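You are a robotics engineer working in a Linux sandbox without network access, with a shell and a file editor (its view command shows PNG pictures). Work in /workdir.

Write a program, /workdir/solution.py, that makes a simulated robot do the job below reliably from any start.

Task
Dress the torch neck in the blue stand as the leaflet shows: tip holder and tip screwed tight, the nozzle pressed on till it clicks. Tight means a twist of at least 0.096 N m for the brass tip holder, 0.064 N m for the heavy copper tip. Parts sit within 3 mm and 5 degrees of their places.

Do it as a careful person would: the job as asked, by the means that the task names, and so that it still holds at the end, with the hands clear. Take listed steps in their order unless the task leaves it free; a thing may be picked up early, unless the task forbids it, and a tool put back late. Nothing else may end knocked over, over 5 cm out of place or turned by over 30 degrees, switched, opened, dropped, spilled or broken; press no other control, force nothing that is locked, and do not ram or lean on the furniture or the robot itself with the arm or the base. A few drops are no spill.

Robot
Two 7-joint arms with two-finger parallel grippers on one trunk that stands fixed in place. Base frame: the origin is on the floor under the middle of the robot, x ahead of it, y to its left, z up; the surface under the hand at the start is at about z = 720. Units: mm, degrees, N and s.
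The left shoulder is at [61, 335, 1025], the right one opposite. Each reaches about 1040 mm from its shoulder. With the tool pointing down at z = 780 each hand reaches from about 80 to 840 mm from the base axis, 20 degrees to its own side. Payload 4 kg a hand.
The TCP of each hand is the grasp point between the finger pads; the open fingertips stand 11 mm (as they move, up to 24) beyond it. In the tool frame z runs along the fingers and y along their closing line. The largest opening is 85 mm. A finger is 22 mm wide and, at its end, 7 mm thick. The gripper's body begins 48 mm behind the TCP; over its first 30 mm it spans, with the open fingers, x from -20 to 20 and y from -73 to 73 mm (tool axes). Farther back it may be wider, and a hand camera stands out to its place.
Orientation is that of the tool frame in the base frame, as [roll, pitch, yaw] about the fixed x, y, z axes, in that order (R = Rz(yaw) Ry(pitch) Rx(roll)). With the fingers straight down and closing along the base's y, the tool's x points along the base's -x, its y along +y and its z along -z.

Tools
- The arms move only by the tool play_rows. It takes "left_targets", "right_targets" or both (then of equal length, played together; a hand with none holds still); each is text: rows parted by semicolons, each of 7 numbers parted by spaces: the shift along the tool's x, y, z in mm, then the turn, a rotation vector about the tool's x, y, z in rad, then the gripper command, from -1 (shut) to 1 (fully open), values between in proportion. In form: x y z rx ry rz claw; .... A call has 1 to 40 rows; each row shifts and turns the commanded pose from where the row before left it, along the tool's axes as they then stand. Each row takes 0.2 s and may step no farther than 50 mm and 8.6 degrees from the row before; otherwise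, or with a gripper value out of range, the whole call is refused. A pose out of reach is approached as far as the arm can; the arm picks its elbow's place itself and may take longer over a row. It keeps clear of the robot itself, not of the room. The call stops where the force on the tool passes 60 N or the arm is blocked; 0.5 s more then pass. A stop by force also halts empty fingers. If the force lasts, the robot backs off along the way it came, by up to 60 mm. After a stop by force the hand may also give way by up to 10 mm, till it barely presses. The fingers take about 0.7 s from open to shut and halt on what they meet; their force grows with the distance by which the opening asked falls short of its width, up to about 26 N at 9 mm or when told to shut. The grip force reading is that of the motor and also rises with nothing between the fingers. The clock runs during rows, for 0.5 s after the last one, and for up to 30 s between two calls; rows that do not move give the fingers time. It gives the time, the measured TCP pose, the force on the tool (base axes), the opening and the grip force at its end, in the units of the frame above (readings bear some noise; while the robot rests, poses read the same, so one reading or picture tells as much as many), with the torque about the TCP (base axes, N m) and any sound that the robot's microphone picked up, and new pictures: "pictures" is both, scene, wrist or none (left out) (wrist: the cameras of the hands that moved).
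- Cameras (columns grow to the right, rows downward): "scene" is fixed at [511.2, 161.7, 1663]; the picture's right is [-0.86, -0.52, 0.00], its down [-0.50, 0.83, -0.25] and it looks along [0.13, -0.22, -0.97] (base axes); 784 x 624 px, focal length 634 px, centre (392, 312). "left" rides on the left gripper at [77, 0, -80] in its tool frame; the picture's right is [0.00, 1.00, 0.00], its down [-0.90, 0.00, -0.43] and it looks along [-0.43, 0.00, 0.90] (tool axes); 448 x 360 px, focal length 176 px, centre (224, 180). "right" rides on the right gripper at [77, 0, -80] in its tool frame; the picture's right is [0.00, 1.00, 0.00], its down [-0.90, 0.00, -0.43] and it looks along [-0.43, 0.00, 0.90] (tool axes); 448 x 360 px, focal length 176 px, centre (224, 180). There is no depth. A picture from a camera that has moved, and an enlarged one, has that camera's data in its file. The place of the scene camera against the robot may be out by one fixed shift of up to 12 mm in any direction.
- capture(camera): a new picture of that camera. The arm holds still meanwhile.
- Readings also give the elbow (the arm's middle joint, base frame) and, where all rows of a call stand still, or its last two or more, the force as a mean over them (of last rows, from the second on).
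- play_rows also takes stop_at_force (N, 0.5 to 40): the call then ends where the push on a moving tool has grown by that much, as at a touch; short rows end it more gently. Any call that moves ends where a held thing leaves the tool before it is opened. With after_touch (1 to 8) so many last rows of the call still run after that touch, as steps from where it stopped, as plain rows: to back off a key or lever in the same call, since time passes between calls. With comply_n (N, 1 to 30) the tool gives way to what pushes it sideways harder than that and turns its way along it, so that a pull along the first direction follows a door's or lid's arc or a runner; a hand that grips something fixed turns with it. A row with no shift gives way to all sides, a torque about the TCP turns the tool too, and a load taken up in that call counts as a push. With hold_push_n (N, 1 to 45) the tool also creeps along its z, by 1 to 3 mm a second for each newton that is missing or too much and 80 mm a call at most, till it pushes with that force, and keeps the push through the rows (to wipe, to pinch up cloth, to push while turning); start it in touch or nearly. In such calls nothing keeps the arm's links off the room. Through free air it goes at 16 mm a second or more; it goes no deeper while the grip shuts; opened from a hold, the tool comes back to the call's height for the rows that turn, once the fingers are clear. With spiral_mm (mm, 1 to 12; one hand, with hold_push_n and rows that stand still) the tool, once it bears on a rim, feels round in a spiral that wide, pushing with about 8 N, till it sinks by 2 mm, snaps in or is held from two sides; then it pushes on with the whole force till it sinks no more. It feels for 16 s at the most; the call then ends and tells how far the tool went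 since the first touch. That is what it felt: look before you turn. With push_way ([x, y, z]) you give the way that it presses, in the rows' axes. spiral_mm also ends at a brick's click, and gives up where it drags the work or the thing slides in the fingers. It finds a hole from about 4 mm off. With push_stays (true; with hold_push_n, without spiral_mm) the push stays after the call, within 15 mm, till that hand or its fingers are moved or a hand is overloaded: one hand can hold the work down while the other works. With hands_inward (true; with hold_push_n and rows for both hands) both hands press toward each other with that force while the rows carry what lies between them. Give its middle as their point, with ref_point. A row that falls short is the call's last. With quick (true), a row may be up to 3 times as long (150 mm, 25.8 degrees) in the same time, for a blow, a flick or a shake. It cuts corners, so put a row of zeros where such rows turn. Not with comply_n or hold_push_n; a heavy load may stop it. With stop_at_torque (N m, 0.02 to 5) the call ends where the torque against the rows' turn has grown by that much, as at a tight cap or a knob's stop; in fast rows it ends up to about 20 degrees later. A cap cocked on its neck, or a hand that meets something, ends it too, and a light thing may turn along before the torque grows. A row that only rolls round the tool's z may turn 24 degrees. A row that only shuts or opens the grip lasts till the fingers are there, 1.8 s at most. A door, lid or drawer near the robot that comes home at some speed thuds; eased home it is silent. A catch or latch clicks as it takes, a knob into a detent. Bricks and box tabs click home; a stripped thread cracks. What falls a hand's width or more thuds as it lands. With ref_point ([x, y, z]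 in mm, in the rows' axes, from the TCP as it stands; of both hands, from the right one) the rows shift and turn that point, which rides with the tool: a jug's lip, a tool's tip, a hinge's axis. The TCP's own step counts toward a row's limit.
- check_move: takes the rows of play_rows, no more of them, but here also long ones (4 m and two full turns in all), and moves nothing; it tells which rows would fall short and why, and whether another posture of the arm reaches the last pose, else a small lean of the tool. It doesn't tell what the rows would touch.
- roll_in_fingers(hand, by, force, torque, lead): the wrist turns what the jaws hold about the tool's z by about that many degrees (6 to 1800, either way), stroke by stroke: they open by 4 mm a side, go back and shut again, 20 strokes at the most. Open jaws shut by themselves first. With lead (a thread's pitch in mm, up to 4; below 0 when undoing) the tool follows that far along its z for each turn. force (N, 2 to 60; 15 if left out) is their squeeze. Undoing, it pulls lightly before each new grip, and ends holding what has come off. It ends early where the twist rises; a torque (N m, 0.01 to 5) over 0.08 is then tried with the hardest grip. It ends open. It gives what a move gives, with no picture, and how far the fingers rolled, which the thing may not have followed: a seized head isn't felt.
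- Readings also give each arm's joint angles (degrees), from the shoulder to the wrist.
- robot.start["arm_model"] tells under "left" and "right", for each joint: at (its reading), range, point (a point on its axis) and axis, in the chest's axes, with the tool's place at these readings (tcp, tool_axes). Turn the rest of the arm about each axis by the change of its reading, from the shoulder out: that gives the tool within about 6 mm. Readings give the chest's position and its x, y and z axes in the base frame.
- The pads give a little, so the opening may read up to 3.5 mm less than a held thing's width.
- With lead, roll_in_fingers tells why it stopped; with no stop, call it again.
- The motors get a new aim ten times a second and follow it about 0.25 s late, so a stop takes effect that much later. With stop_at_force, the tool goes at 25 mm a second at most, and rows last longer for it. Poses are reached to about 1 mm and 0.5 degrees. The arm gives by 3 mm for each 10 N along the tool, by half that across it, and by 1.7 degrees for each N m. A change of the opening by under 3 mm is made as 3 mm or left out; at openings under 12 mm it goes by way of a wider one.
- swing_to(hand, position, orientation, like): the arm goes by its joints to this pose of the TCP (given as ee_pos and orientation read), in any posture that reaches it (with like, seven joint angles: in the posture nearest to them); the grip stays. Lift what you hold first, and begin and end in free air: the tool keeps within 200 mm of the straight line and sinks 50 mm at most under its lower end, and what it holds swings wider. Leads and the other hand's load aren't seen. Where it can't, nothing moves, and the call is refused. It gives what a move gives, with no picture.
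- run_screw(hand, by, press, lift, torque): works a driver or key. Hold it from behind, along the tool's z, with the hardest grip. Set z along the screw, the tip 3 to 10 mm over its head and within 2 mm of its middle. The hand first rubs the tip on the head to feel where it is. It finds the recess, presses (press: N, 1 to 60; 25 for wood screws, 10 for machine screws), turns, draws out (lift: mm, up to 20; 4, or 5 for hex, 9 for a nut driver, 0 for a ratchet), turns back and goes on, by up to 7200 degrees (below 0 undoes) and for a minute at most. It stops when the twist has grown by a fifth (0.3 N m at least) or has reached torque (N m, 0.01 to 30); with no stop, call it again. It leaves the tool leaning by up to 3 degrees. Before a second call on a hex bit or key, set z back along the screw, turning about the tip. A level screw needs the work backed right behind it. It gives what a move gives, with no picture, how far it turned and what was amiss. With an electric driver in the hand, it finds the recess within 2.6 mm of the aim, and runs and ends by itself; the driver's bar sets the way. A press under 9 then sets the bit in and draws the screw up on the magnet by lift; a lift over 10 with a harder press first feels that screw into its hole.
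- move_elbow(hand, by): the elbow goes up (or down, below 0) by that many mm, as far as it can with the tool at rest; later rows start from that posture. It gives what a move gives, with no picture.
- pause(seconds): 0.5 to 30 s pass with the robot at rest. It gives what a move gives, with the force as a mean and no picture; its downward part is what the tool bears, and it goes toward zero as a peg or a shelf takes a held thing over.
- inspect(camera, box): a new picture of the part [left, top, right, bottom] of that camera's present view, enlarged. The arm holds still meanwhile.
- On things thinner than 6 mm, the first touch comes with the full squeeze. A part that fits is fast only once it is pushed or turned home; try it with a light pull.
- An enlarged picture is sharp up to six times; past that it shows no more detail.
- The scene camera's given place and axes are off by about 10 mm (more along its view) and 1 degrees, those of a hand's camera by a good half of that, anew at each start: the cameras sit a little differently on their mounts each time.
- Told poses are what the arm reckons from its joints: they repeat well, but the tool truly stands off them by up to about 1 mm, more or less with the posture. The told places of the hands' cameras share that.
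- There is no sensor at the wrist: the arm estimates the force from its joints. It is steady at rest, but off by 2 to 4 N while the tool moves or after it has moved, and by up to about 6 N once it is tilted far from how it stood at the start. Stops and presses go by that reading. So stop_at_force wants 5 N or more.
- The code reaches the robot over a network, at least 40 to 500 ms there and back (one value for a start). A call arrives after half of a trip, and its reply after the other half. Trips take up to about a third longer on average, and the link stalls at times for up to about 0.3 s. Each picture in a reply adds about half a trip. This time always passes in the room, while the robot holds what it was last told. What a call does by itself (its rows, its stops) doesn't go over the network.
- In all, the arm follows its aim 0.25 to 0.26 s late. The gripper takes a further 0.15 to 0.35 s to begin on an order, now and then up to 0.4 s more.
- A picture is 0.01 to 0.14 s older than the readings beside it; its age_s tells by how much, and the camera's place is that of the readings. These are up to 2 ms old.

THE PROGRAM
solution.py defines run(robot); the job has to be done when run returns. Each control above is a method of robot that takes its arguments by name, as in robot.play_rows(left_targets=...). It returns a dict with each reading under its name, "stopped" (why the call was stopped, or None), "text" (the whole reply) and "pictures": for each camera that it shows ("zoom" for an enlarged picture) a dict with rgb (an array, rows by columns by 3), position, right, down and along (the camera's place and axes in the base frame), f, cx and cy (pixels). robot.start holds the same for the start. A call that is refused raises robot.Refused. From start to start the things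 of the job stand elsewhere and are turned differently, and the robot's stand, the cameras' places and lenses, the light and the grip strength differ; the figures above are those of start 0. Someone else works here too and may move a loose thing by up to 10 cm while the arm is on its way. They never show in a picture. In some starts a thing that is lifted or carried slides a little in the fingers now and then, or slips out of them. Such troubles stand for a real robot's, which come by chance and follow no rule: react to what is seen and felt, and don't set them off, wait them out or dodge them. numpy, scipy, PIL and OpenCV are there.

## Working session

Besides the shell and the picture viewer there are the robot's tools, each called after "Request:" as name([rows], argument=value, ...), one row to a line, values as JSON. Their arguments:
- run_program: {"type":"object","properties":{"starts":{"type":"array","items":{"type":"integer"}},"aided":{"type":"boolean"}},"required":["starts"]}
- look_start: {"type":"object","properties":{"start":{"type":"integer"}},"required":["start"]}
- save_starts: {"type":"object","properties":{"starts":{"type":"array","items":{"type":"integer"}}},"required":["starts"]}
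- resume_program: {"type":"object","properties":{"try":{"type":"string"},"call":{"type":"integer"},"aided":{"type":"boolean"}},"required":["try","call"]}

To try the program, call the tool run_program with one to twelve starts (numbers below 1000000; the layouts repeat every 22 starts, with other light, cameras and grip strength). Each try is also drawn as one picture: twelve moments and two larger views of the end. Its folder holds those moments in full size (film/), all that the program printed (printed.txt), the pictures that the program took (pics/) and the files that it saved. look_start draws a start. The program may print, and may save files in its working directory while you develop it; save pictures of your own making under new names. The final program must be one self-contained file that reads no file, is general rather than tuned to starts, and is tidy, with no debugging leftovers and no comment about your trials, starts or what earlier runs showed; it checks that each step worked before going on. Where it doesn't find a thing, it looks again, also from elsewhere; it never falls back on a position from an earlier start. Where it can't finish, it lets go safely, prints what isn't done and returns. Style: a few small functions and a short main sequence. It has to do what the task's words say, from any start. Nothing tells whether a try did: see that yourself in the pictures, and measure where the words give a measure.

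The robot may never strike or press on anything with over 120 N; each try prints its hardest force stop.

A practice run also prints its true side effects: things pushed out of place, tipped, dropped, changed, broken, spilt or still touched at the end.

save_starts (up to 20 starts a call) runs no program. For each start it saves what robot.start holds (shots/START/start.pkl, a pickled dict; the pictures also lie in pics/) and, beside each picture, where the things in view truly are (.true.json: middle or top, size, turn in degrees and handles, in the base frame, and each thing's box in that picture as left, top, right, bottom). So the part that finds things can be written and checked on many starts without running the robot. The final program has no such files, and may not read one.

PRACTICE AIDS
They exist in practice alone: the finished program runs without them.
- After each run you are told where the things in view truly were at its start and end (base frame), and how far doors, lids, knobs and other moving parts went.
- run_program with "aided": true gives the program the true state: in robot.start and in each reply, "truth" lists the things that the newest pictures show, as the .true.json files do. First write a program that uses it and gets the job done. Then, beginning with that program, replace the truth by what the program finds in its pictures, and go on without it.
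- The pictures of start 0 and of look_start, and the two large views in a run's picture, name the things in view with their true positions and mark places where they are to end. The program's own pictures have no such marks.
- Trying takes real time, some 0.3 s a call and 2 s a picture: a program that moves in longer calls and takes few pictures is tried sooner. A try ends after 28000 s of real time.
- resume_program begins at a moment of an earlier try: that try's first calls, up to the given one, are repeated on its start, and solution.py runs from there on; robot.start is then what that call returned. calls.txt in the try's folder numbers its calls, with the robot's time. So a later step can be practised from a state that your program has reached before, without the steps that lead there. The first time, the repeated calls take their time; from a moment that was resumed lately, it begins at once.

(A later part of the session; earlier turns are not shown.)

```bash
cd /workdir; cat dev/c_fit.py dev/d_parts.py dev/e_obst.py
```

```text
# ---------------------------------------------------------------- shapes and pictures

Picture = namedtuple("Picture", "rgb f centre arm told sway")
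BORDER = 100                            # pixels around a map of edges
ERRORS = np.r_[[7] * 3, [0.012] * 3, [0.002] * 7]       # how large an arm's errors are likely to be


class Shape:
    """A turned part: its outline and bore as (height, radius), the circles that show as edges, a hexagon at its foot."""

    def __init__(self, outline, rims, bore=((0, 0),), hexagon=0.0):
        self.outline, self.bore = np.array(outline, float), np.array(bore, float)
        self.rims, self.hexagon = rims, hexagon
        self.low, self.high = self.outline[[0, -1], 0]
        self.middle = Z * (self.low + self.high) / 2

    def contains(self, points, margin=0.0):
        x, y, z = np.moveaxis(points, -1, 0)
        radius = np.hypot(x, y)
        if self.hexagon:
            flats = radius * np.cos((np.arctan2(y, x) + np.pi / 6) % (np.pi / 3) - np.pi / 6)
            radius = np.where(z < self.hexagon, flats, radius)
        return ((z > self.low - margin) & (z < self.high + margin) & (radius < np.interp(z, *self.outline.T) + margin)
                & (radius >= np.interp(z, *self.bore.T) - margin))

    def surface(self):
        """Points all over the part's outside."""
        heights = np.linspace(self.low, self.high, int((self.high - self.low) / 2) + 2)
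        return np.array([heading(a) * np.interp(z, *self.outline.T) + Z * z for z in heights for a in range(0, 360, 20)])

    def edges(self, eye, spacing):
        """Points on the edges that an eye (in the part's frame) can see, and their directions."""
        points, tangents = [], []

        def straight(a, b):
            count = max(int(np.linalg.norm(b - a) / spacing), 1)
            points.append(a + (b - a) * ((np.arange(count) + 0.5) / count)[:, None])
            tangents.append(np.tile(unit(b - a), (count, 1)))

        for z, r in self.rims:
            t = np.linspace(0, 2 * np.pi, int(2 * np.pi * r / spacing), endpoint=False)
            points.append(np.column_stack([r * np.cos(t), r * np.sin(t), np.full_like(t, z)]))
            tangents.append(np.column_stack([-np.sin(t), np.cos(t), 0 * t]))
        for (z0, r0), (z1, r1) in zip(self.outline, self.outline[1:]):
            if z1 - z0 < 1.5 or (self.hexagon and z1 <= self.hexagon):
                continue
            ratio = (r0 + (r1 - r0) / (z1 - z0) * (eye[2] - z0)) / max(np.hypot(*eye[:2]), 1e-6)
            for sign in (-1, 1) if abs(ratio) < 1 else ():
                out = heading(np.degrees(np.arctan2(eye[1], eye[0]) + sign * np.arccos(ratio)))
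                straight(out * r0 + Z * z0, out * r1 + Z * z1)
        for k in range(6 if self.hexagon else 0):
            a, b = (heading(60 * k + d) * self.outline[0, 1] / np.cos(np.pi / 6) for d in (30, 90))
            for start, end in ((a, b), (a + Z * self.hexagon, b + Z * self.hexagon), (a, a + Z * self.hexagon)):
                straight(start, end)
        points, tangents = np.vstack(points), np.vstack(tangents)
        rays = unit(eye - points)
        seen = ~self.contains(points[:, None] + rays[:, None] * 0.5 * 1.2 ** np.arange(28)[:, None], -0.12).any(1)
        seen &= np.abs((rays * tangents).sum(1)) < 0.95
        return points[seen], tangents[seen]


class View:
    """A picture made ready for measuring; its camera's pose follows what is known of the arm's errors."""

    def __init__(self, picture):
        rgb, self.f, self.centre, self.arm, self.told, self.sway = picture
        self.picture = picture  #D
        self.size = np.array(rgb.shape[1::-1])
        self.image = cv2.GaussianBlur(np.log(np.ascontiguousarray(rgb, np.float32) + 25), (0, 0), 0.9)
        self.slopes = cv2.Sobel(self.image, -1, 1, 0, scale=1 / 8), cv2.Sobel(self.image, -1, 0, 1, scale=1 / 8)
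        self.grain = float(np.median(np.linalg.norm(np.dstack([s[::3, ::3] for s in self.slopes]), axis=2))) + 0.002
        self.maps = {}

    @property
    def camera(self):
        return nudged(self.told, self.sway @ self.arm.errors)

    def project(self, points):
        local = apply(np.linalg.inv(self.camera), points)
        return local[..., :2] / local[..., 2:] * self.f + self.centre

    def rays(self, pixels):
        local = np.concatenate([(pixels - self.centre) / self.f, np.ones(pixels.shape[:-1] + (1,))], -1)
        return unit(local @ self.camera[:3, :3].T)

    def scale(self, point):
        """Pixels to the millimetre at a point."""
        return self.f / ((point - self.camera[:3, 3]) @ self.camera[:3, 2])

    def sharpness(self, slopes, nx, ny):
        """How clearly these slopes show an edge with this normal, from 0 to 1."""
        over = ((slopes[0] * nx + slopes[1] * ny) ** 2).sum(-1)
        along = ((slopes[1] * nx - slopes[0] * ny) ** 2).sum(-1)
        clean = np.sqrt(np.maximum(over - 3 * along, 0))
        return clean / (clean + 5 * self.grain)

    def strength(self, pixels, normals):
        """The same at these pixels (points by samples), for each point's normal."""
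        return self.sharpness([sample(s, pixels) for s in self.slopes], normals[:, None, :1], normals[:, None, 1:])

    def outline(self, shape, T, spacing=0.8):
        """The part's edges in this picture: points, their directions, pixels and normals."""
        points, tangents = shape.edges(apply(np.linalg.inv(T), self.camera[:3, 3]), spacing)
        points, tangents = apply(T, points), tangents @ T[:3, :3].T
        pixels = self.project(points)
        normals = unit(self.project(points + 0.1 * tangents) - pixels)[:, ::-1] * [1, -1]
        return points, tangents, pixels, normals

    def chroma(self):
        """Red against green and green against blue, as they differ from the table's grey."""
        chroma = -np.diff(self.image, axis=2)
        return chroma - self.arm.white

    def shows(self, colour):
        """Where the picture has a colour, given as bounds of its chroma."""
        chroma = self.chroma()
        return ((chroma > colour[0]) & (chroma < colour[1])).all(2).astype(np.float32)

    def directions(self, colour):
        """At half size and a little spread: the edges in eight directions that border on a colour."""
        if colour not in self.maps:
            near = cv2.dilate(self.shows(colour), np.ones((5, 5)))
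            maps = [self.sharpness(self.slopes, *heading(22.5 * k)[:2].astype(np.float32)) * near for k in range(8)]
            maps = [cv2.dilate(m, np.ones((3, 3)))[::2, ::2] for m in maps]
            self.maps[colour] = [np.pad(np.maximum(m, 0.7 * cv2.dilate(m, np.ones((3, 3)))), BORDER) for m in maps]
        return self.maps[colour]

    def match(self, shape, colour, T, shifts):
        """How well the part's edges lie on the picture's, for each shift of its pose."""
        _, _, pixels, normals = self.outline(shape, T, 2.5)
        middle = apply(T, shape.middle)
        offsets = np.clip(np.round((pixels - self.project(middle)) / 2).astype(int), -BORDER, BORDER)
        cells = np.round(np.clip(self.project(middle + shifts), 0, self.size - 2) / 2).astype(int) + BORDER
        low, high, maps = cells.min(0), cells.max(0) + 1, self.directions(colour)
        kinds = np.round(np.arctan2(normals[:, 1], normals[:, 0]) * 8 / np.pi).astype(int) % 8
        sides = (offsets * np.array([heading(22.5 * k)[:2] for k in kinds])).sum(1) > 0
        halves = [sum(maps[k][low[1] + y:high[1] + y, low[0] + x:high[0] + x] for (x, y), k in zip(offsets[side], kinds[side]))
                  for side in (sides, ~sides)]
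        return 2 * np.sqrt(halves[0] * halves[1])[tuple((cells - low).T[::-1])] / len(kinds)


def joined(tiles):
    """Pictures side by side, each as bright as its neighbour where they meet."""
    whole, *others = tiles = np.float32(tiles)
    for tile in others:
        whole = np.hstack([whole, tile * np.median((whole[:, -1] + 1) / (tile[:, 0] + 1.0))])
    return np.float16(whole * np.float32(np.mean(tiles) / whole.mean()))


def sample(image, pixels):
    pixels = np.ascontiguousarray(pixels, np.float32)
    return cv2.remap(image, pixels, None, cv2.INTER_LINEAR, borderMode=cv2.BORDER_CONSTANT)


def best_shift(view, shape, T, reach):
    """The shift in pixels, by up to reach mm, that lays the part's edges best on the picture's."""
    _, _, pixels, normals = view.outline(shape, T, 2.0)
    scale = view.scale(T[:3, 3])
    steps = np.arange(-reach * scale, reach * scale + 1, max(1.5, reach * scale / 35))
    shifts = np.stack(np.meshgrid(steps, steps), -1).reshape(-1, 2)
    return shifts[view.strength(pixels[:, None] + shifts, normals).mean(0).argmax()]


def edge_planes(view, shape, T, reach, shift):
    """The part's edge points; for each the plane (camera axes) in which the picture shows that edge, and a weight."""
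    points, tangents, pixels, normals = view.outline(shape, T)
    pixels, rows = pixels + shift, np.arange(len(points))
    steps = np.linspace(-1, 1, 25) * max(reach * view.scale(T[:3, 3]), 2.0)
    strength = view.strength(pixels[:, None] + normals[:, None] * steps[:, None], normals)
    peaks = (strength[:, 1:-1] >= strength[:, :-2]) & (strength[:, 1:-1] > strength[:, 2:])
    best = (strength[:, 1:-1] * peaks * (1 - 0.7 * np.linspace(-1, 1, 25)[1:-1] ** 2)).argmax(1) + 1
    before, top, after = (strength[rows, best + k] for k in (-1, 0, 1))
    offset = steps[best] + np.clip((after - before) / (4 * top - 2 * (before + after) + 1e-9), -1, 1) * np.diff(steps)[0]
    planes = unit(np.cross(view.rays(pixels + normals * offset[:, None]), tangents)) @ view.camera[:3, :3]
    inside = ((pixels > 1) & (pixels < view.size - 2)).all(1)
    return apply(np.linalg.inv(T), points[inside]), planes[inside], (top * peaks[rows, best - 1])[inside]


def fit(views, shape, T, search=0.0, slack=(30, 30, 30), tilt=(1, 1, 1), axes=np.eye(3), calibrating=False):
    """Moves the pose T until the part's edges lie on the pictures' edges; gives the pose and the share of edges met.

    slack (mm) and tilt (rad) tell how far T is likely to be off along and about the axes. When calibrating, the
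    errors of the arm that took the pictures are found too.
    """
    first, own, arm = T, np.outer(T[:3, 2], T[:3, 2]), views[0].arm
    prior = np.diag(0.25 / np.r_[np.ones(6), ERRORS] ** 2)
    prior[:3, :3] = axes / np.square(slack) @ axes.T / 4
    prior[3:6, 3:6] = (np.eye(3) - own) @ (axes / np.square(tilt) @ axes.T / 4) @ (np.eye(3) - own) + own
    shifts = [best_shift(view, shape, T, search) if search else 0.0 for view in views]
    for reach in (2.5, 1.5, 1.0, 0.7, 0.5, 0.35, 0.3):
        edges = [edge_planes(view, shape, T, reach, shift) for view, shift in zip(views, shifts)]
        for spread in (5.0 if search else reach, reach, reach / 2):
            rows, misses = [], []
            for view, (points, planes, _) in zip(views, edges):
                points, camera = apply(T, points), view.camera
                local, normals = apply(np.linalg.inv(camera), points), planes @ camera[:3, :3].T
                rows.append(np.hstack([normals, np.cross(points - T[:3, 3], normals),
                                       -np.hstack([planes, np.cross(local, planes)]) @ view.sway * calibrating]))
                misses.append((planes * local).sum(1))
            J, miss, weight = np.vstack(rows), np.concatenate(misses), np.concatenate([e[2] for e in edges])
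            trust = weight / (1 + (miss / spread) ** 2) ** 2
            off = np.r_[(T - first)[:3, 3], rotvec(T[:3, :3] @ first[:3, :3].T), arm.errors * calibrating]
            hessian = J.T @ (J * trust[:, None]) + prior
            hessian[3:6, 3:6] += np.outer(T[:3, 2], T[:3, 2]) * (0 if shape.hexagon else 1e6)
            change = -np.linalg.solve(hessian, J.T @ (trust * miss) + prior @ off)
            T, arm.errors = pose(turn(change[3:6]) @ T[:3, :3], T[:3, 3] + change[:3]), arm.errors + change[6:]
        search, shifts = 0.0, [0.0] * len(views)
    return T, float(np.sum(np.minimum(weight / 0.45, 1) * (np.abs(miss) < 0.3)) / max(len(miss), 1))


# ---------------------------------------------------------------- the parts

class Thread(NamedTuple):
    height: float                       # of the fingertips on the neck, to turn the part by its round body
    lead: float
    extra: float                        # turns to go on for after the part should be home


class Part(NamedTuple):
    """A part of the torch. Heights on the part count from its foot, heights on the neck from the collar."""
    name: str
    shape: Shape
    colour: tuple                       # bounds of its chroma
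    poses: list                         # the ways in which it can stand, lie or lean
    zone: tuple                         # the heights between which it can be gripped
    hem: float                          # the fingers stay above this height, to set it on
    entry: float                        # once it is this low on the neck, it has found its way
    perch: float                        # where it rests when let go of
    seat: float                         # where it sits in the end
    thread: Thread = None
    plain: float = 0.56                 # the share of its edges that pictures must show to leave no doubt of it


def ring(radius, height, bore, chamfer):
    inside = [(0, bore + chamfer), (chamfer, bore), (height - chamfer, bore), (height, bore + chamfer)]
    outside = [(0, radius), (height, radius)]
    return Shape(outside, outside + inside, inside)


def resting(tilts, step, around=360):
    """Orientations with the axis at these tilts from upright, for headings a step apart."""
    return [spin(Z, h) @ spin(X, t) for t in tilts for h in range(0, around, step if t % 180 else 360)]


def piled(stack, shape, height):
    """The shape of the stack with one more part on it."""
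    outline = shape.outline + [height, 0]
    levels = np.unique(np.r_[stack.outline[:, 0], outline[:, 0], outline[[0, -1], 0] + [-0.01, 0.01], stack.high + 0.01])
    radii = np.maximum(*(np.interp(levels, *one.T, left=0, right=0) for one in (stack.outline, outline)))
    return Shape(np.column_stack([levels, radii])[radii > 0], stack.rims + [(z + height, r) for z, r in shape.rims])


ANY, GREY, BLUE = ((-9, -9), (9, 9)), ((-0.1, -0.1), (0.1, 0.1)), ((-0.5, -0.7), (-0.12, -0.3))
RED, BRASS, COPPER = ((0.35, -0.1), (1, 0.17)), ((0.03, 0.4), (0.34, 0.8)), ((0.3, 0.2), (0.7, 0.55))
RINGS = resting([0, 25], 60) + resting([50], 20) + resting([90], 15, 180)
STUD = Shape([(-6, 13.5), (0, 13.5), (0.01, 7), (22, 7), (23.4, 4.95), (29, 4.95), (31.6, 4)],
             [(0, 13.5), (0, 7), (29, 4.95), (31.6, 4)])
HOLDER = Shape([(0, 8.5), (12, 8.5), (12.01, 6.2), (30, 6.2)],
               [(0, 4.6), (12.01, 6.2), (20, 6.2), (30, 6.1), (29.5, 3.9)], [(0, 4.6), (29.4, 3.9), (30, 4.9)], 12)
TIP = Shape([(0, 2.6), (3, 3.6), (8, 3.6), (8.01, 5.85), (30, 5.85), (38, 3.2)], [(0, 2.6), (8.01, 5.85), (38, 3.2)])
NOZZLE = Shape([(0, 13.45), (55, 13.45), (83.7, 10.2)],
               [(0, 13.45), (0, 9.8), (12.6, 13.45), (83.7, 10.2), (83.7, 7.7)], [(0, 9.8), (55, 9.8), (83.7, 7.7)])
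PARTS = [
    Part("insulator", ring(10.05, 11.8, 7.2, 1.1), RED, RINGS, (0, 11.8), 0, 20, 0, 0),
    Part("spring", ring(9.55, 9.8, 7.3, 0.9), GREY, RINGS, (0, 9.8), 0, 19.5, 12, 12),
    Part("holder", HOLDER, BRASS, resting([0, 65, 96, 118], 10), (13, 30), 13, 30.2, 29, 23, Thread(43, 1.5, 1.6)),
    Part("diffuser", ring(9.6, 16, 6.7, 0.5), GREY, RINGS, (0, 16), 0, 47, 35, 35),
    Part("tip", TIP, COPPER, resting([72, 90, 108], 8), (8, 30), 5.5, 50.9, 50, 45, Thread(57, 1.25, 2.2)),
    Part("nozzle", NOZZLE, GREY, resting([0, 90], 5) + resting([79, 101], 12), (0, 55), 20, 44, 13.4, 0.6, None, 0.47),
]


# ---------------------------------------------------------------- searching pictures

def matches(views, shape, colour, poses, places):
    """For each orientation the best of the places, with its score; the best first."""
    middle, found = places.mean(0), []
    for T in poses:
        T = shifted(T, middle - apply(T, shape.middle))
        scores = np.mean([view.match(shape, colour, T, places - middle) for view in views], axis=0)
        found.append((scores.max(), shifted(T, places[scores.argmax()] - middle)))
    return sorted(found, key=lambda item: -item[0])


def best_of(fits):
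    return max(fits, key=lambda found: found[1])


def best_fit(views, shape, guesses):
    """The best fit from these poses, and then from small changes to it."""
    best, tilt = best_of(fit(views, shape, T) for T in guesses), min(7, 250 / shape.high)
    for _ in range(2):
        for axis, by in (X, tilt), (X, -tilt), (Y, tilt), (Y, -tilt), (Z, 20), (Z, -20):
            moved = shifted(best[0], 2.5 * np.sign(by) * axis)
            turned = along(along(best[0], shape.middle) @ spin(axis, by), -shape.middle)
            best = best_of([best, fit(views, shape, moved), fit(views, shape, turned)])
    return best


def candidates(view, shape, colour, poses, height, likely):
    """The places at a height, among the likely ones, where a panorama shows something like this shape, with scores."""
    found, square = [], block((-40, 40), (-40, 40), (0, 0), 1.2)[::2]
    for x in range(500, 960, 80):
        for y in view.camera[1, 3] + np.arange(-320, 321, 80):
            places = square + [x, y, height]
            places = places[likely(places)]
            if len(places):
                found += matches([view], shape, colour, poses, places)
    distinct = []
    for score, T in sorted(found, key=lambda item: -item[0])[:3000]:
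        place = apply(T, shape.middle)
        if all(np.linalg.norm(place - other) > 20 for _, other in distinct):
            distinct.append((score, place))
    return distinct[:6]


def edge_points(view, others, body):
    """The points in space at which this view's edges, but for those on a body, also show in the other views."""
    slopes, on_body = np.dstack(view.slopes), np.zeros(view.size[::-1], np.uint8)
    cv2.fillConvexPoly(on_body, cv2.convexHull(np.int32(view.project(body))), 1)
    size, fine = (slopes ** 2).sum(2), (slopes * (slopes - cv2.GaussianBlur(slopes, (0, 0), 2.5))).sum(2)
    sharp = (fine > 0.42 * size) & (fine > 3 * view.grain ** 2)
    edges = np.argwhere(sharp > cv2.dilate(on_body, np.ones((11, 11))))[:20000, ::-1]
    heights, eye, found = np.arange(TABLE - 3, 870, 1.5), view.camera[:3, 3], [np.empty((0, 3))]
    for first in range(0, len(edges), 1000):
        pixels = edges[first:first + 1000, None]
        rays = view.rays(pixels)
        points = eye + rays * ((heights - eye[2]) / rays[..., 2])[..., None]
        own = np.dstack([sample(s, pixels) for s in view.slopes])
        seen = [np.dstack([sample(s, other.project(points)) for s in other.slopes]) for other in others]
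        likeness = np.sort([np.maximum(2 * (own * s).sum(2) / (own ** 2 + s ** 2).sum(2), 0) for s in seen], axis=0)
        score = np.average(likeness, axis=0, weights=[1] + [2] * (len(others) - 1)) - 0.001 * (heights - TABLE)
        found.append(points[np.arange(len(points)), score.argmax(1)][score.max(1) > 0.75])
    return np.vstack(found)


def relief(views, body):
    """Points on the edges of all that stands around a body on the table."""
    points = np.vstack([edge_points(view, [other for other in views if other is not view], body) for view in views])
    squeezed = points * [1, 1, 0.6]
    return points[(cKDTree(squeezed).query_ball_point(squeezed, 2.5, return_length=True) >= 18) & (points[:, 2] > TABLE + 4)]


def obstacles(views, shape, T):
    """The space under all that stands around a part, as a tree to measure distances in."""
    body = apply(T, shape.surface())
    points = relief(views, body)
    points = points[(cKDTree(body).query(points)[0] > 3.5) & (points[:, 2] > body[:, 2].min() + 6.5)]
    cells = np.unique(np.round(points / 2) * 2, axis=0) - 3 * Z
    filled = np.vstack([cells[cells[:, 2] - depth >= TABLE] - depth * Z for depth in range(0, 200, 2)] + [0 * Z])
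    return cKDTree(np.unique(filled, axis=0))
```

```bash
cd /workdir; cat dev/f_plan.py dev/g_find.py
```

```text
# ---------------------------------------------------------------- choosing a grasp

Grasp = namedtuple("Grasp", "cost arm tool part width direct placing", defaults=[None])
ANGLES = np.add.outer([-180, -90, 0, 90], [-30, -20, -12, -6, 0, 6, 12, 20, 30, 45]).ravel()
GAP = 3.0                               # between an open finger and the part


def diameter(part):
    return 2 * np.interp(np.mean(part.zone), *part.shape.outline.T)


def stations(arm, tool, rise):
    """Two poses to look from, to either side of a tool pose at the neck; rise would lift the hand over the neck."""
    back = shifted(along(tool, -60 * Z), Z * (20 if tool[2, 2] > -0.6 else rise))
    return [arm.drawn_in(along(back, side * Y)) for side in (70, -70)]


def lookout(tool):
    """A pose from which the camera has a free view of what the tool is to grip."""
    T = along(tool, [-70, 0, -100])
    return shifted(T, Z * max(0, CLEAR + 30 - T[2, 3]))


def standing(arm, held, point, rise):
    """The tool pose that stands the held part upright on a point and can lift it by rise, or None."""
    T = np.linalg.inv(held)
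    way, out = T[:3, 2] + 0.1 * T[:3, 0], arm.outward(point)
    towards = np.degrees(np.arctan2(out[1], out[0]) - np.arctan2(way[1], way[0]))
    for aside in (0, -15, 15, -30, 30, -45, -60) + ((60, -90, 90, 180) if abs(way[2]) > 0.9 else ()):
        low = shifted(spin(Z, towards + aside * arm.side) @ T, point)
        sides = stations(arm, low, rise)
        if arm.reaches(low, *sides, shifted(low, rise * Z), arm.drawn_in(shifted(sides[0], 100 * Z))):
            return low
    return None


def holds(part, slant):
    """Poses of the part held by its sides, its axis slanting so from the hand's, each with a cost."""
    low, high = part.zone
    turned = along(spin(Y, 180 - slant), -Z * (low + high) / 2)
    contact = apply(turned, np.arange(low + 0.25, high, 0.5)[:, None] * Z)
    back = apply(turned, part.shape.surface())[:, 2].min()
    for x in np.arange(-8, 9) * max(2, (high - low) / 14):
        for z in range(int(-36 - back), 45):
            held, on_pad = shifted(turned, [x, 0, z]), contact + [x, 0, z]
            inside = np.min([11 - np.abs(on_pad[:, 0]), FINGERTIP - 1 - on_pad[:, 2], on_pad[:, 2]], axis=0)
            depth = np.clip(inside / 4, 0, 1)
            if depth.sum() > 4:
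                centre = depth @ on_pad / depth.sum()
                lever = np.linalg.norm(centre - apply(held, part.shape.middle)) + abs(centre[0])
                yield held, 12 / depth.sum() + lever / 40


def ways_to_hold(arm, part, point, rise):
    """Tool poses in the part's frame: cost, pose, width between the pads, whether the part can be set on so."""
    width = diameter(part)
    for slant in ANGLES:
        options = list(holds(part, slant))
        reach = options and -35 <= slant <= 95 and standing(arm, options[len(options) // 2][0], point, rise) is not None
        for held, cost in options:
            tool = np.linalg.inv(held)
            points = apply(tool, np.vstack([fingers(width), BODY]))
            free = points[np.hypot(*points.T[:2]) < 30, 2].min() > part.hem
            direct = reach and free and points[:, 2].min() + part.perch > -5
            if free or not part.shape.hexagon:
                yield cost + 2 * (not direct), tool, width, direct
    for side, x, z in np.ndindex(2, 7, 8) if part.shape.high < 60 else ():
        tool = along(frame(part.shape.middle, -X, Y * (2 * side - 1)), [6 - 2 * x, 0, -14 - z])
        yield 3 + abs(x - 3) / 10 + z / 10, tool, part.shape.high, False


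def grasps(arm, part, T, point, rise):
    """All grasps from above that keep the fingers off what the part rests on; the best first."""
    floor = apply(T, part.shape.surface())[:, 2].min() + 1.2
    ends = [T, T @ pose(np.diag([1, -1, -1]), 2 * part.shape.middle)] if part.poses is RINGS else [T]
    rolled = np.array([end @ spin(Z, np.degrees(np.arctan2(end[2, 1], end[2, 0])) + roll) for end in ends for roll in ANGLES])
    found = []
    for cost, tool, width, direct in ways_to_hold(arm, part, point, rise):
        tools = rolled @ tool
        lowest = (tools[:, 2, :3] @ fingers(width + 2 * GAP).T).min(1) + tools[:, 2, 3]
        for k in np.flatnonzero((tools[:, 2, 2] < -0.65) & (lowest > floor)):
            found.append(Grasp(cost + np.arccos(min(-tools[k, 2, 2], 1)) / 1.2, arm, tools[k], rolled[k], width, direct))
    return sorted(found, key=lambda grasp: grasp.cost)


def crowding(tree, tool, opening):
    """How near the hand comes to the obstacles, or to the leaflet that leans back behind the work."""
    body = apply(tool, BODY)
    near = [margin - np.minimum(tree.query(points, distance_upper_bound=margin)[0], margin)
            for points, margin in ((apply(tool, fingers(opening)), 3.5), (body, 12.0))]
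    beyond = body[:, 0] - 0.4 * (body[:, 2] - TABLE) - max(tool[0, 3] + 20, 830)
    return (near[0] ** 2).sum() / 25 + (near[1] ** 2).sum() / 100 + max(beyond.max(), 0) / 10


def choose_grasp(arm, part, T, tree, point, rise, failed=()):
    """The best grasp that the arm reaches and that is unlike those that failed, or None."""
    best, reached, point = None, {}, point + 10 * arm.outward(point)
    for grasp in grasps(arm, part, T, point, rise):
        if best and grasp.cost >= best.cost:
            break
        key = grasp.tool[:3, :3].round(2).tobytes()
        if key not in reached:
            reached[key] = arm.reaches(grasp.tool, along(grasp.tool, -70 * Z), arm.drawn_in(lookout(grasp.tool)))
        if reached[key]:
            tips = apply(grasp.tool, fingers(grasp.width)[::20])
            alike = sum(np.abs(apply(tool, fingers(grasp.width)[::20]) - tips).mean() < 4 for tool in failed)
            cost = grasp.cost + crowding(tree, grasp.tool, grasp.width + 2 * GAP) + alike
            if not best or cost < best.cost:
                placing = standing(arm, np.linalg.inv(grasp.tool) @ grasp.part, point, rise) if grasp.direct else None
                if not grasp.direct or placing is not None:
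                    best = grasp._replace(cost=cost, placing=placing)
    return best


# ---------------------------------------------------------------- finding things

LOOKOUTS = (640, 200, 15), (700, 60, 25), (640, 400, 15), (720, 250, 30)        # x, y to the arm's side, lean


class Job:
    """The robot and what it knows of the work."""

    def __init__(self, robot):
        self.arms = left, right = Arm(robot, "left"), Arm(robot, "right")
        left.other, right.other = right, left
        self.mishaps = Trouble, robot.Refused
        self.neck = None                # the pose of the neck's collar
        self.fitted = STUD              # the shape of the neck with the parts that are fast
        self.loose = None               # the part that is on the neck, but not fast yet
        self.sits = None                # that part's pose
        self.height = 0.0               # and its height on the neck
        self.seen = {}                  # where each part was seen last, off the neck
        self.panoramas, self.stale = [], True

    @property
    def stack(self):
        return piled(self.fitted, self.loose.shape, self.height) if self.loose else self.fitted

    def stacks(self):
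        """What the neck may look like: the loose part may have sunk or come off."""
        heights = {self.height, self.loose.perch, self.loose.seat} if self.loose else ()
        return [self.fitted] + [piled(self.fitted, self.loose.shape, height) for height in heights]

    def is_home(self):
        """Whether the loose part sits as low as it should in the end."""
        return self.height - self.loose.seat < max(2.5, (self.loose.perch - self.loose.seat) / 3)

    def nearer(self, point):
        return self.arms[int(point[1] < 0)]

    def on_neck(self, height):
        return self.neck[:3, 3] + Z * height

    def rise(self, part):
        """How far over its perch a part is clear of the neck."""
        return self.fitted.high + 20 - part.perch


def surveys(job):
    """Panoramas from both hands: those at hand, then new ones from one lookout after another."""
    if not job.stale:
        yield map(View, job.panoramas)
    for x, y, lean in LOOKOUTS:
        pictures = []
        for arm in job.arms:
            T = frame(0, -Z, X) @ spin(Y, lean)
            arm.swing(shifted(T, np.array([x, y * arm.side, 1100]) - apply(T, CAMERA[:3, 3])))
            pictures.append(arm.panorama())
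        job.panoramas, job.stale = pictures, False
        yield map(View, pictures)


def share(view, colour, places, radius):
    """How much of the picture around each place has a colour."""
    if (colour, radius) not in view.maps:
        view.maps[colour, radius] = cv2.blur(view.shows(colour), (int(2 * radius * view.scale(places[0])),) * 2)
    pixels = view.project(places)
    return sample(view.maps[colour, radius], pixels[None])[0] * ((pixels > 10) & (pixels < view.size - 10)).all(1)


def calibration_views(arm, point):
    """Pictures of a point from many sides."""
    base, views = pose(arm.leaning([point], Z * 85, 5)[0][:3, :3], point), []
    for lean, aside, roll, *local in ((0, 0, 0, 0, 0, 95), (0, 0, 0, 80, 0, 95), (0, 0, 0, 70, 70, 150), (0, 0, 0, 0, 0, 200),
                                      (0, 0, 90, 70, -70, 110), (0, 0, 90, 0, 0, 95), (0, 0, -90, 0, 0, 95),
                                      (35, 0, 90, 40, 0, 130), (35, 0, 0, 0, 0, 110), (15, 25, 0, 0, 0, 100), (15, -25, 0, 0, 0, 100)):
        T = arm.cleared(along(base @ spin(Y, lean) @ spin(X, aside) @ spin(Z, roll), -np.array(local)))
        if arm.solve(T) is not None:
            arm.swing(T)
            views.append(arm.look(point, 42))
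    return views


def locate_neck(job, arm, place, enough):
    """The neck's pose near a place, or None. The first time, this also shows the arm's errors."""
    views, calibrating = calibration_views(arm, place), not arm.errors.any()
    T = pose(np.eye(3), place - job.stack.middle)
    for search in (20, 2):
        T, quality = fit(views, job.stack, T, search, tilt=(0.001,) * 3, calibrating=calibrating)
    note("calibrated", arm.name, T[:3, 3], quality, arm.errors[:3], np.degrees(arm.errors[3:]), len(views))  #D
    if quality < (enough if calibrating else 0.4) or abs(T[2, 3] - COLLAR) > 22:
        arm.errors = arm.errors * (not calibrating)
        return None
    if calibrating:
        arm.collar = T[2, 3]
    return pose(np.eye(3), T[:3, 3])


def find_neck(job):
    """Looks for the neck over the stand's blue plate, and measures it with both cameras."""
    for count, views in enumerate(surveys(job)):
        found = [item for view in views for item in candidates(
            view, job.stack, ANY, [np.eye(4)], COLLAR + job.stack.middle[2],
            lambda places: share(view, BLUE, places * [1, 1, 0] + Z * (TABLE + 10), 30) > 0.35)]
        for score, place in sorted(found, key=lambda item: -item[0])[:2]:
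            note("neck candidate", score, place)  #D
            for arm in job.arms[::-1]:
                job.neck = locate_neck(job, arm, place, 0.7 - 0.08 * count)
                if job.neck is None:
                    break
            else:
                return
    raise Lost("the neck was not found")


def likely_places(job, view, part):
    """A test for places that show the part's colour, and not the neck."""
    neck = view.project(np.array([job.on_neck(h) for h in np.linspace(-10, job.stack.high, 8)]))

    def likely(places):
        clear = np.linalg.norm(view.project(places)[:, None] - neck, axis=2).min(1) > 20 * view.scale(job.on_neck(0))
        return clear & (share(view, part.colour, places, 10) > 0.08)
    return likely


def identify(job, near, wide, part, place):
    """The part's pose near the place, and how well the pictures show it there; 0 if they show one like it."""
    places = block((-14, 14), (-14, 14), (-8, 18), 1.3) + place
    fits = {}
    for kind in PARTS:
        if kind.poses is part.poses and kind.colour == part.colour:
            guesses = [T for _, T in matches(wide, kind.shape, kind.colour, kind.poses, places)[:8]]
            fits[kind.name] = *best_fit(near, kind.shape, guesses), kind
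    T, quality, kind = best_of(fits.values())
    note("identify", part.name, place, apply(T, kind.shape.middle), T[:3, 2], {k: round(v[1], 2) for k, v in fits.items()})  #D
    if quality > 0.6:
        job.seen[kind.name] = apply(T, kind.shape.middle)
    return T, quality * (kind is part)


def examine(job, part, place):
    """Looks at a place from five sides; gives the part's likeliest pose there, its quality and the wider views."""
    arm, middle = job.nearer(place), np.array([min(place[0], 810) - 30, place[1], 1015])
    poses = arm.leaning([middle + 80 * heading(72 * k + 27) for k in range(5)], CAMERA[:3, 3])
    arm.swing(poses[0])
    near, wide = [], []
    for T in poses:
        arm.move(arm.cleared(T))
        near.append(arm.look(place, part.shape.high / 2 + 25))
        wide.append(arm.look(place, 110))
    keep("examine", part.name, near + wide, place)  #D
    return *identify(job, near, wide, part, place), wide


def find_part(job, part):
    """The part's pose and views of it; first where it was seen last, then all over the table."""
    if part.name in job.seen:
        T, quality, views = examine(job, part, job.seen.pop(part.name))
        if quality > part.plain - 0.1:
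            return T, views
        job.stale = True
    tried, best = list(job.seen.values()), (None, 0, None)

    def promise(item):
        score, place = item
        return score - 0.12 * (not 510 < place[0] < 850) - 0.25 * sum(np.hypot(*(place - other)[:2]) < 25 for other in tried)

    for count, views in enumerate(surveys(job)):
        places = [item for view in views
                  for item in candidates(view, part.shape, part.colour, part.poses, TABLE + 10, likely_places(job, view, part))]
        note("candidates", part.name, [(round(float(s), 2), *p[:2].round().tolist()) for s, p in sorted(places, key=promise)[::-1][:5]])  #D
        for _ in places[:4]:
            item = max(places, key=promise)
            if best[1] < part.plain and promise(item) > 0.36 - 0.05 * count:
                tried.append(item[1])
                best = best_of([best, examine(job, part, item[1])])
        if best[1] > part.plain - 0.08 - 0.02 * count:
            return best[0], best[2]
    raise Lost(f"the {part.name} was not found")


def free_spot(job, arm):
    """The middle of the largest bare patch of the table within the arm's easy reach."""
    view = next(view for view in next(surveys(job)) if view.arm is arm)
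    grid = np.stack(np.meshgrid(np.arange(500, 820, 2.0), np.arange(-100, 400, 2.0) * arm.side, TABLE), -1)[:, :, 0]
    edges = cv2.blur(np.float32(np.linalg.norm(np.dstack(view.slopes), axis=2) > 5 * view.grain), (5, 5))
    bare = sample(cv2.blur(view.shows(GREY), (5, 5)) - 2 * edges, view.project(grid)) > 0.5
    room = cv2.distanceTransform(np.pad(np.uint8(bare), 1), cv2.DIST_L2, 5)[1:-1, 1:-1]
    room *= np.linalg.norm((grid - arm.pivots[1])[..., :2], axis=2) < 660
    return grid[np.unravel_index(room.argmax(), room.shape)]
```

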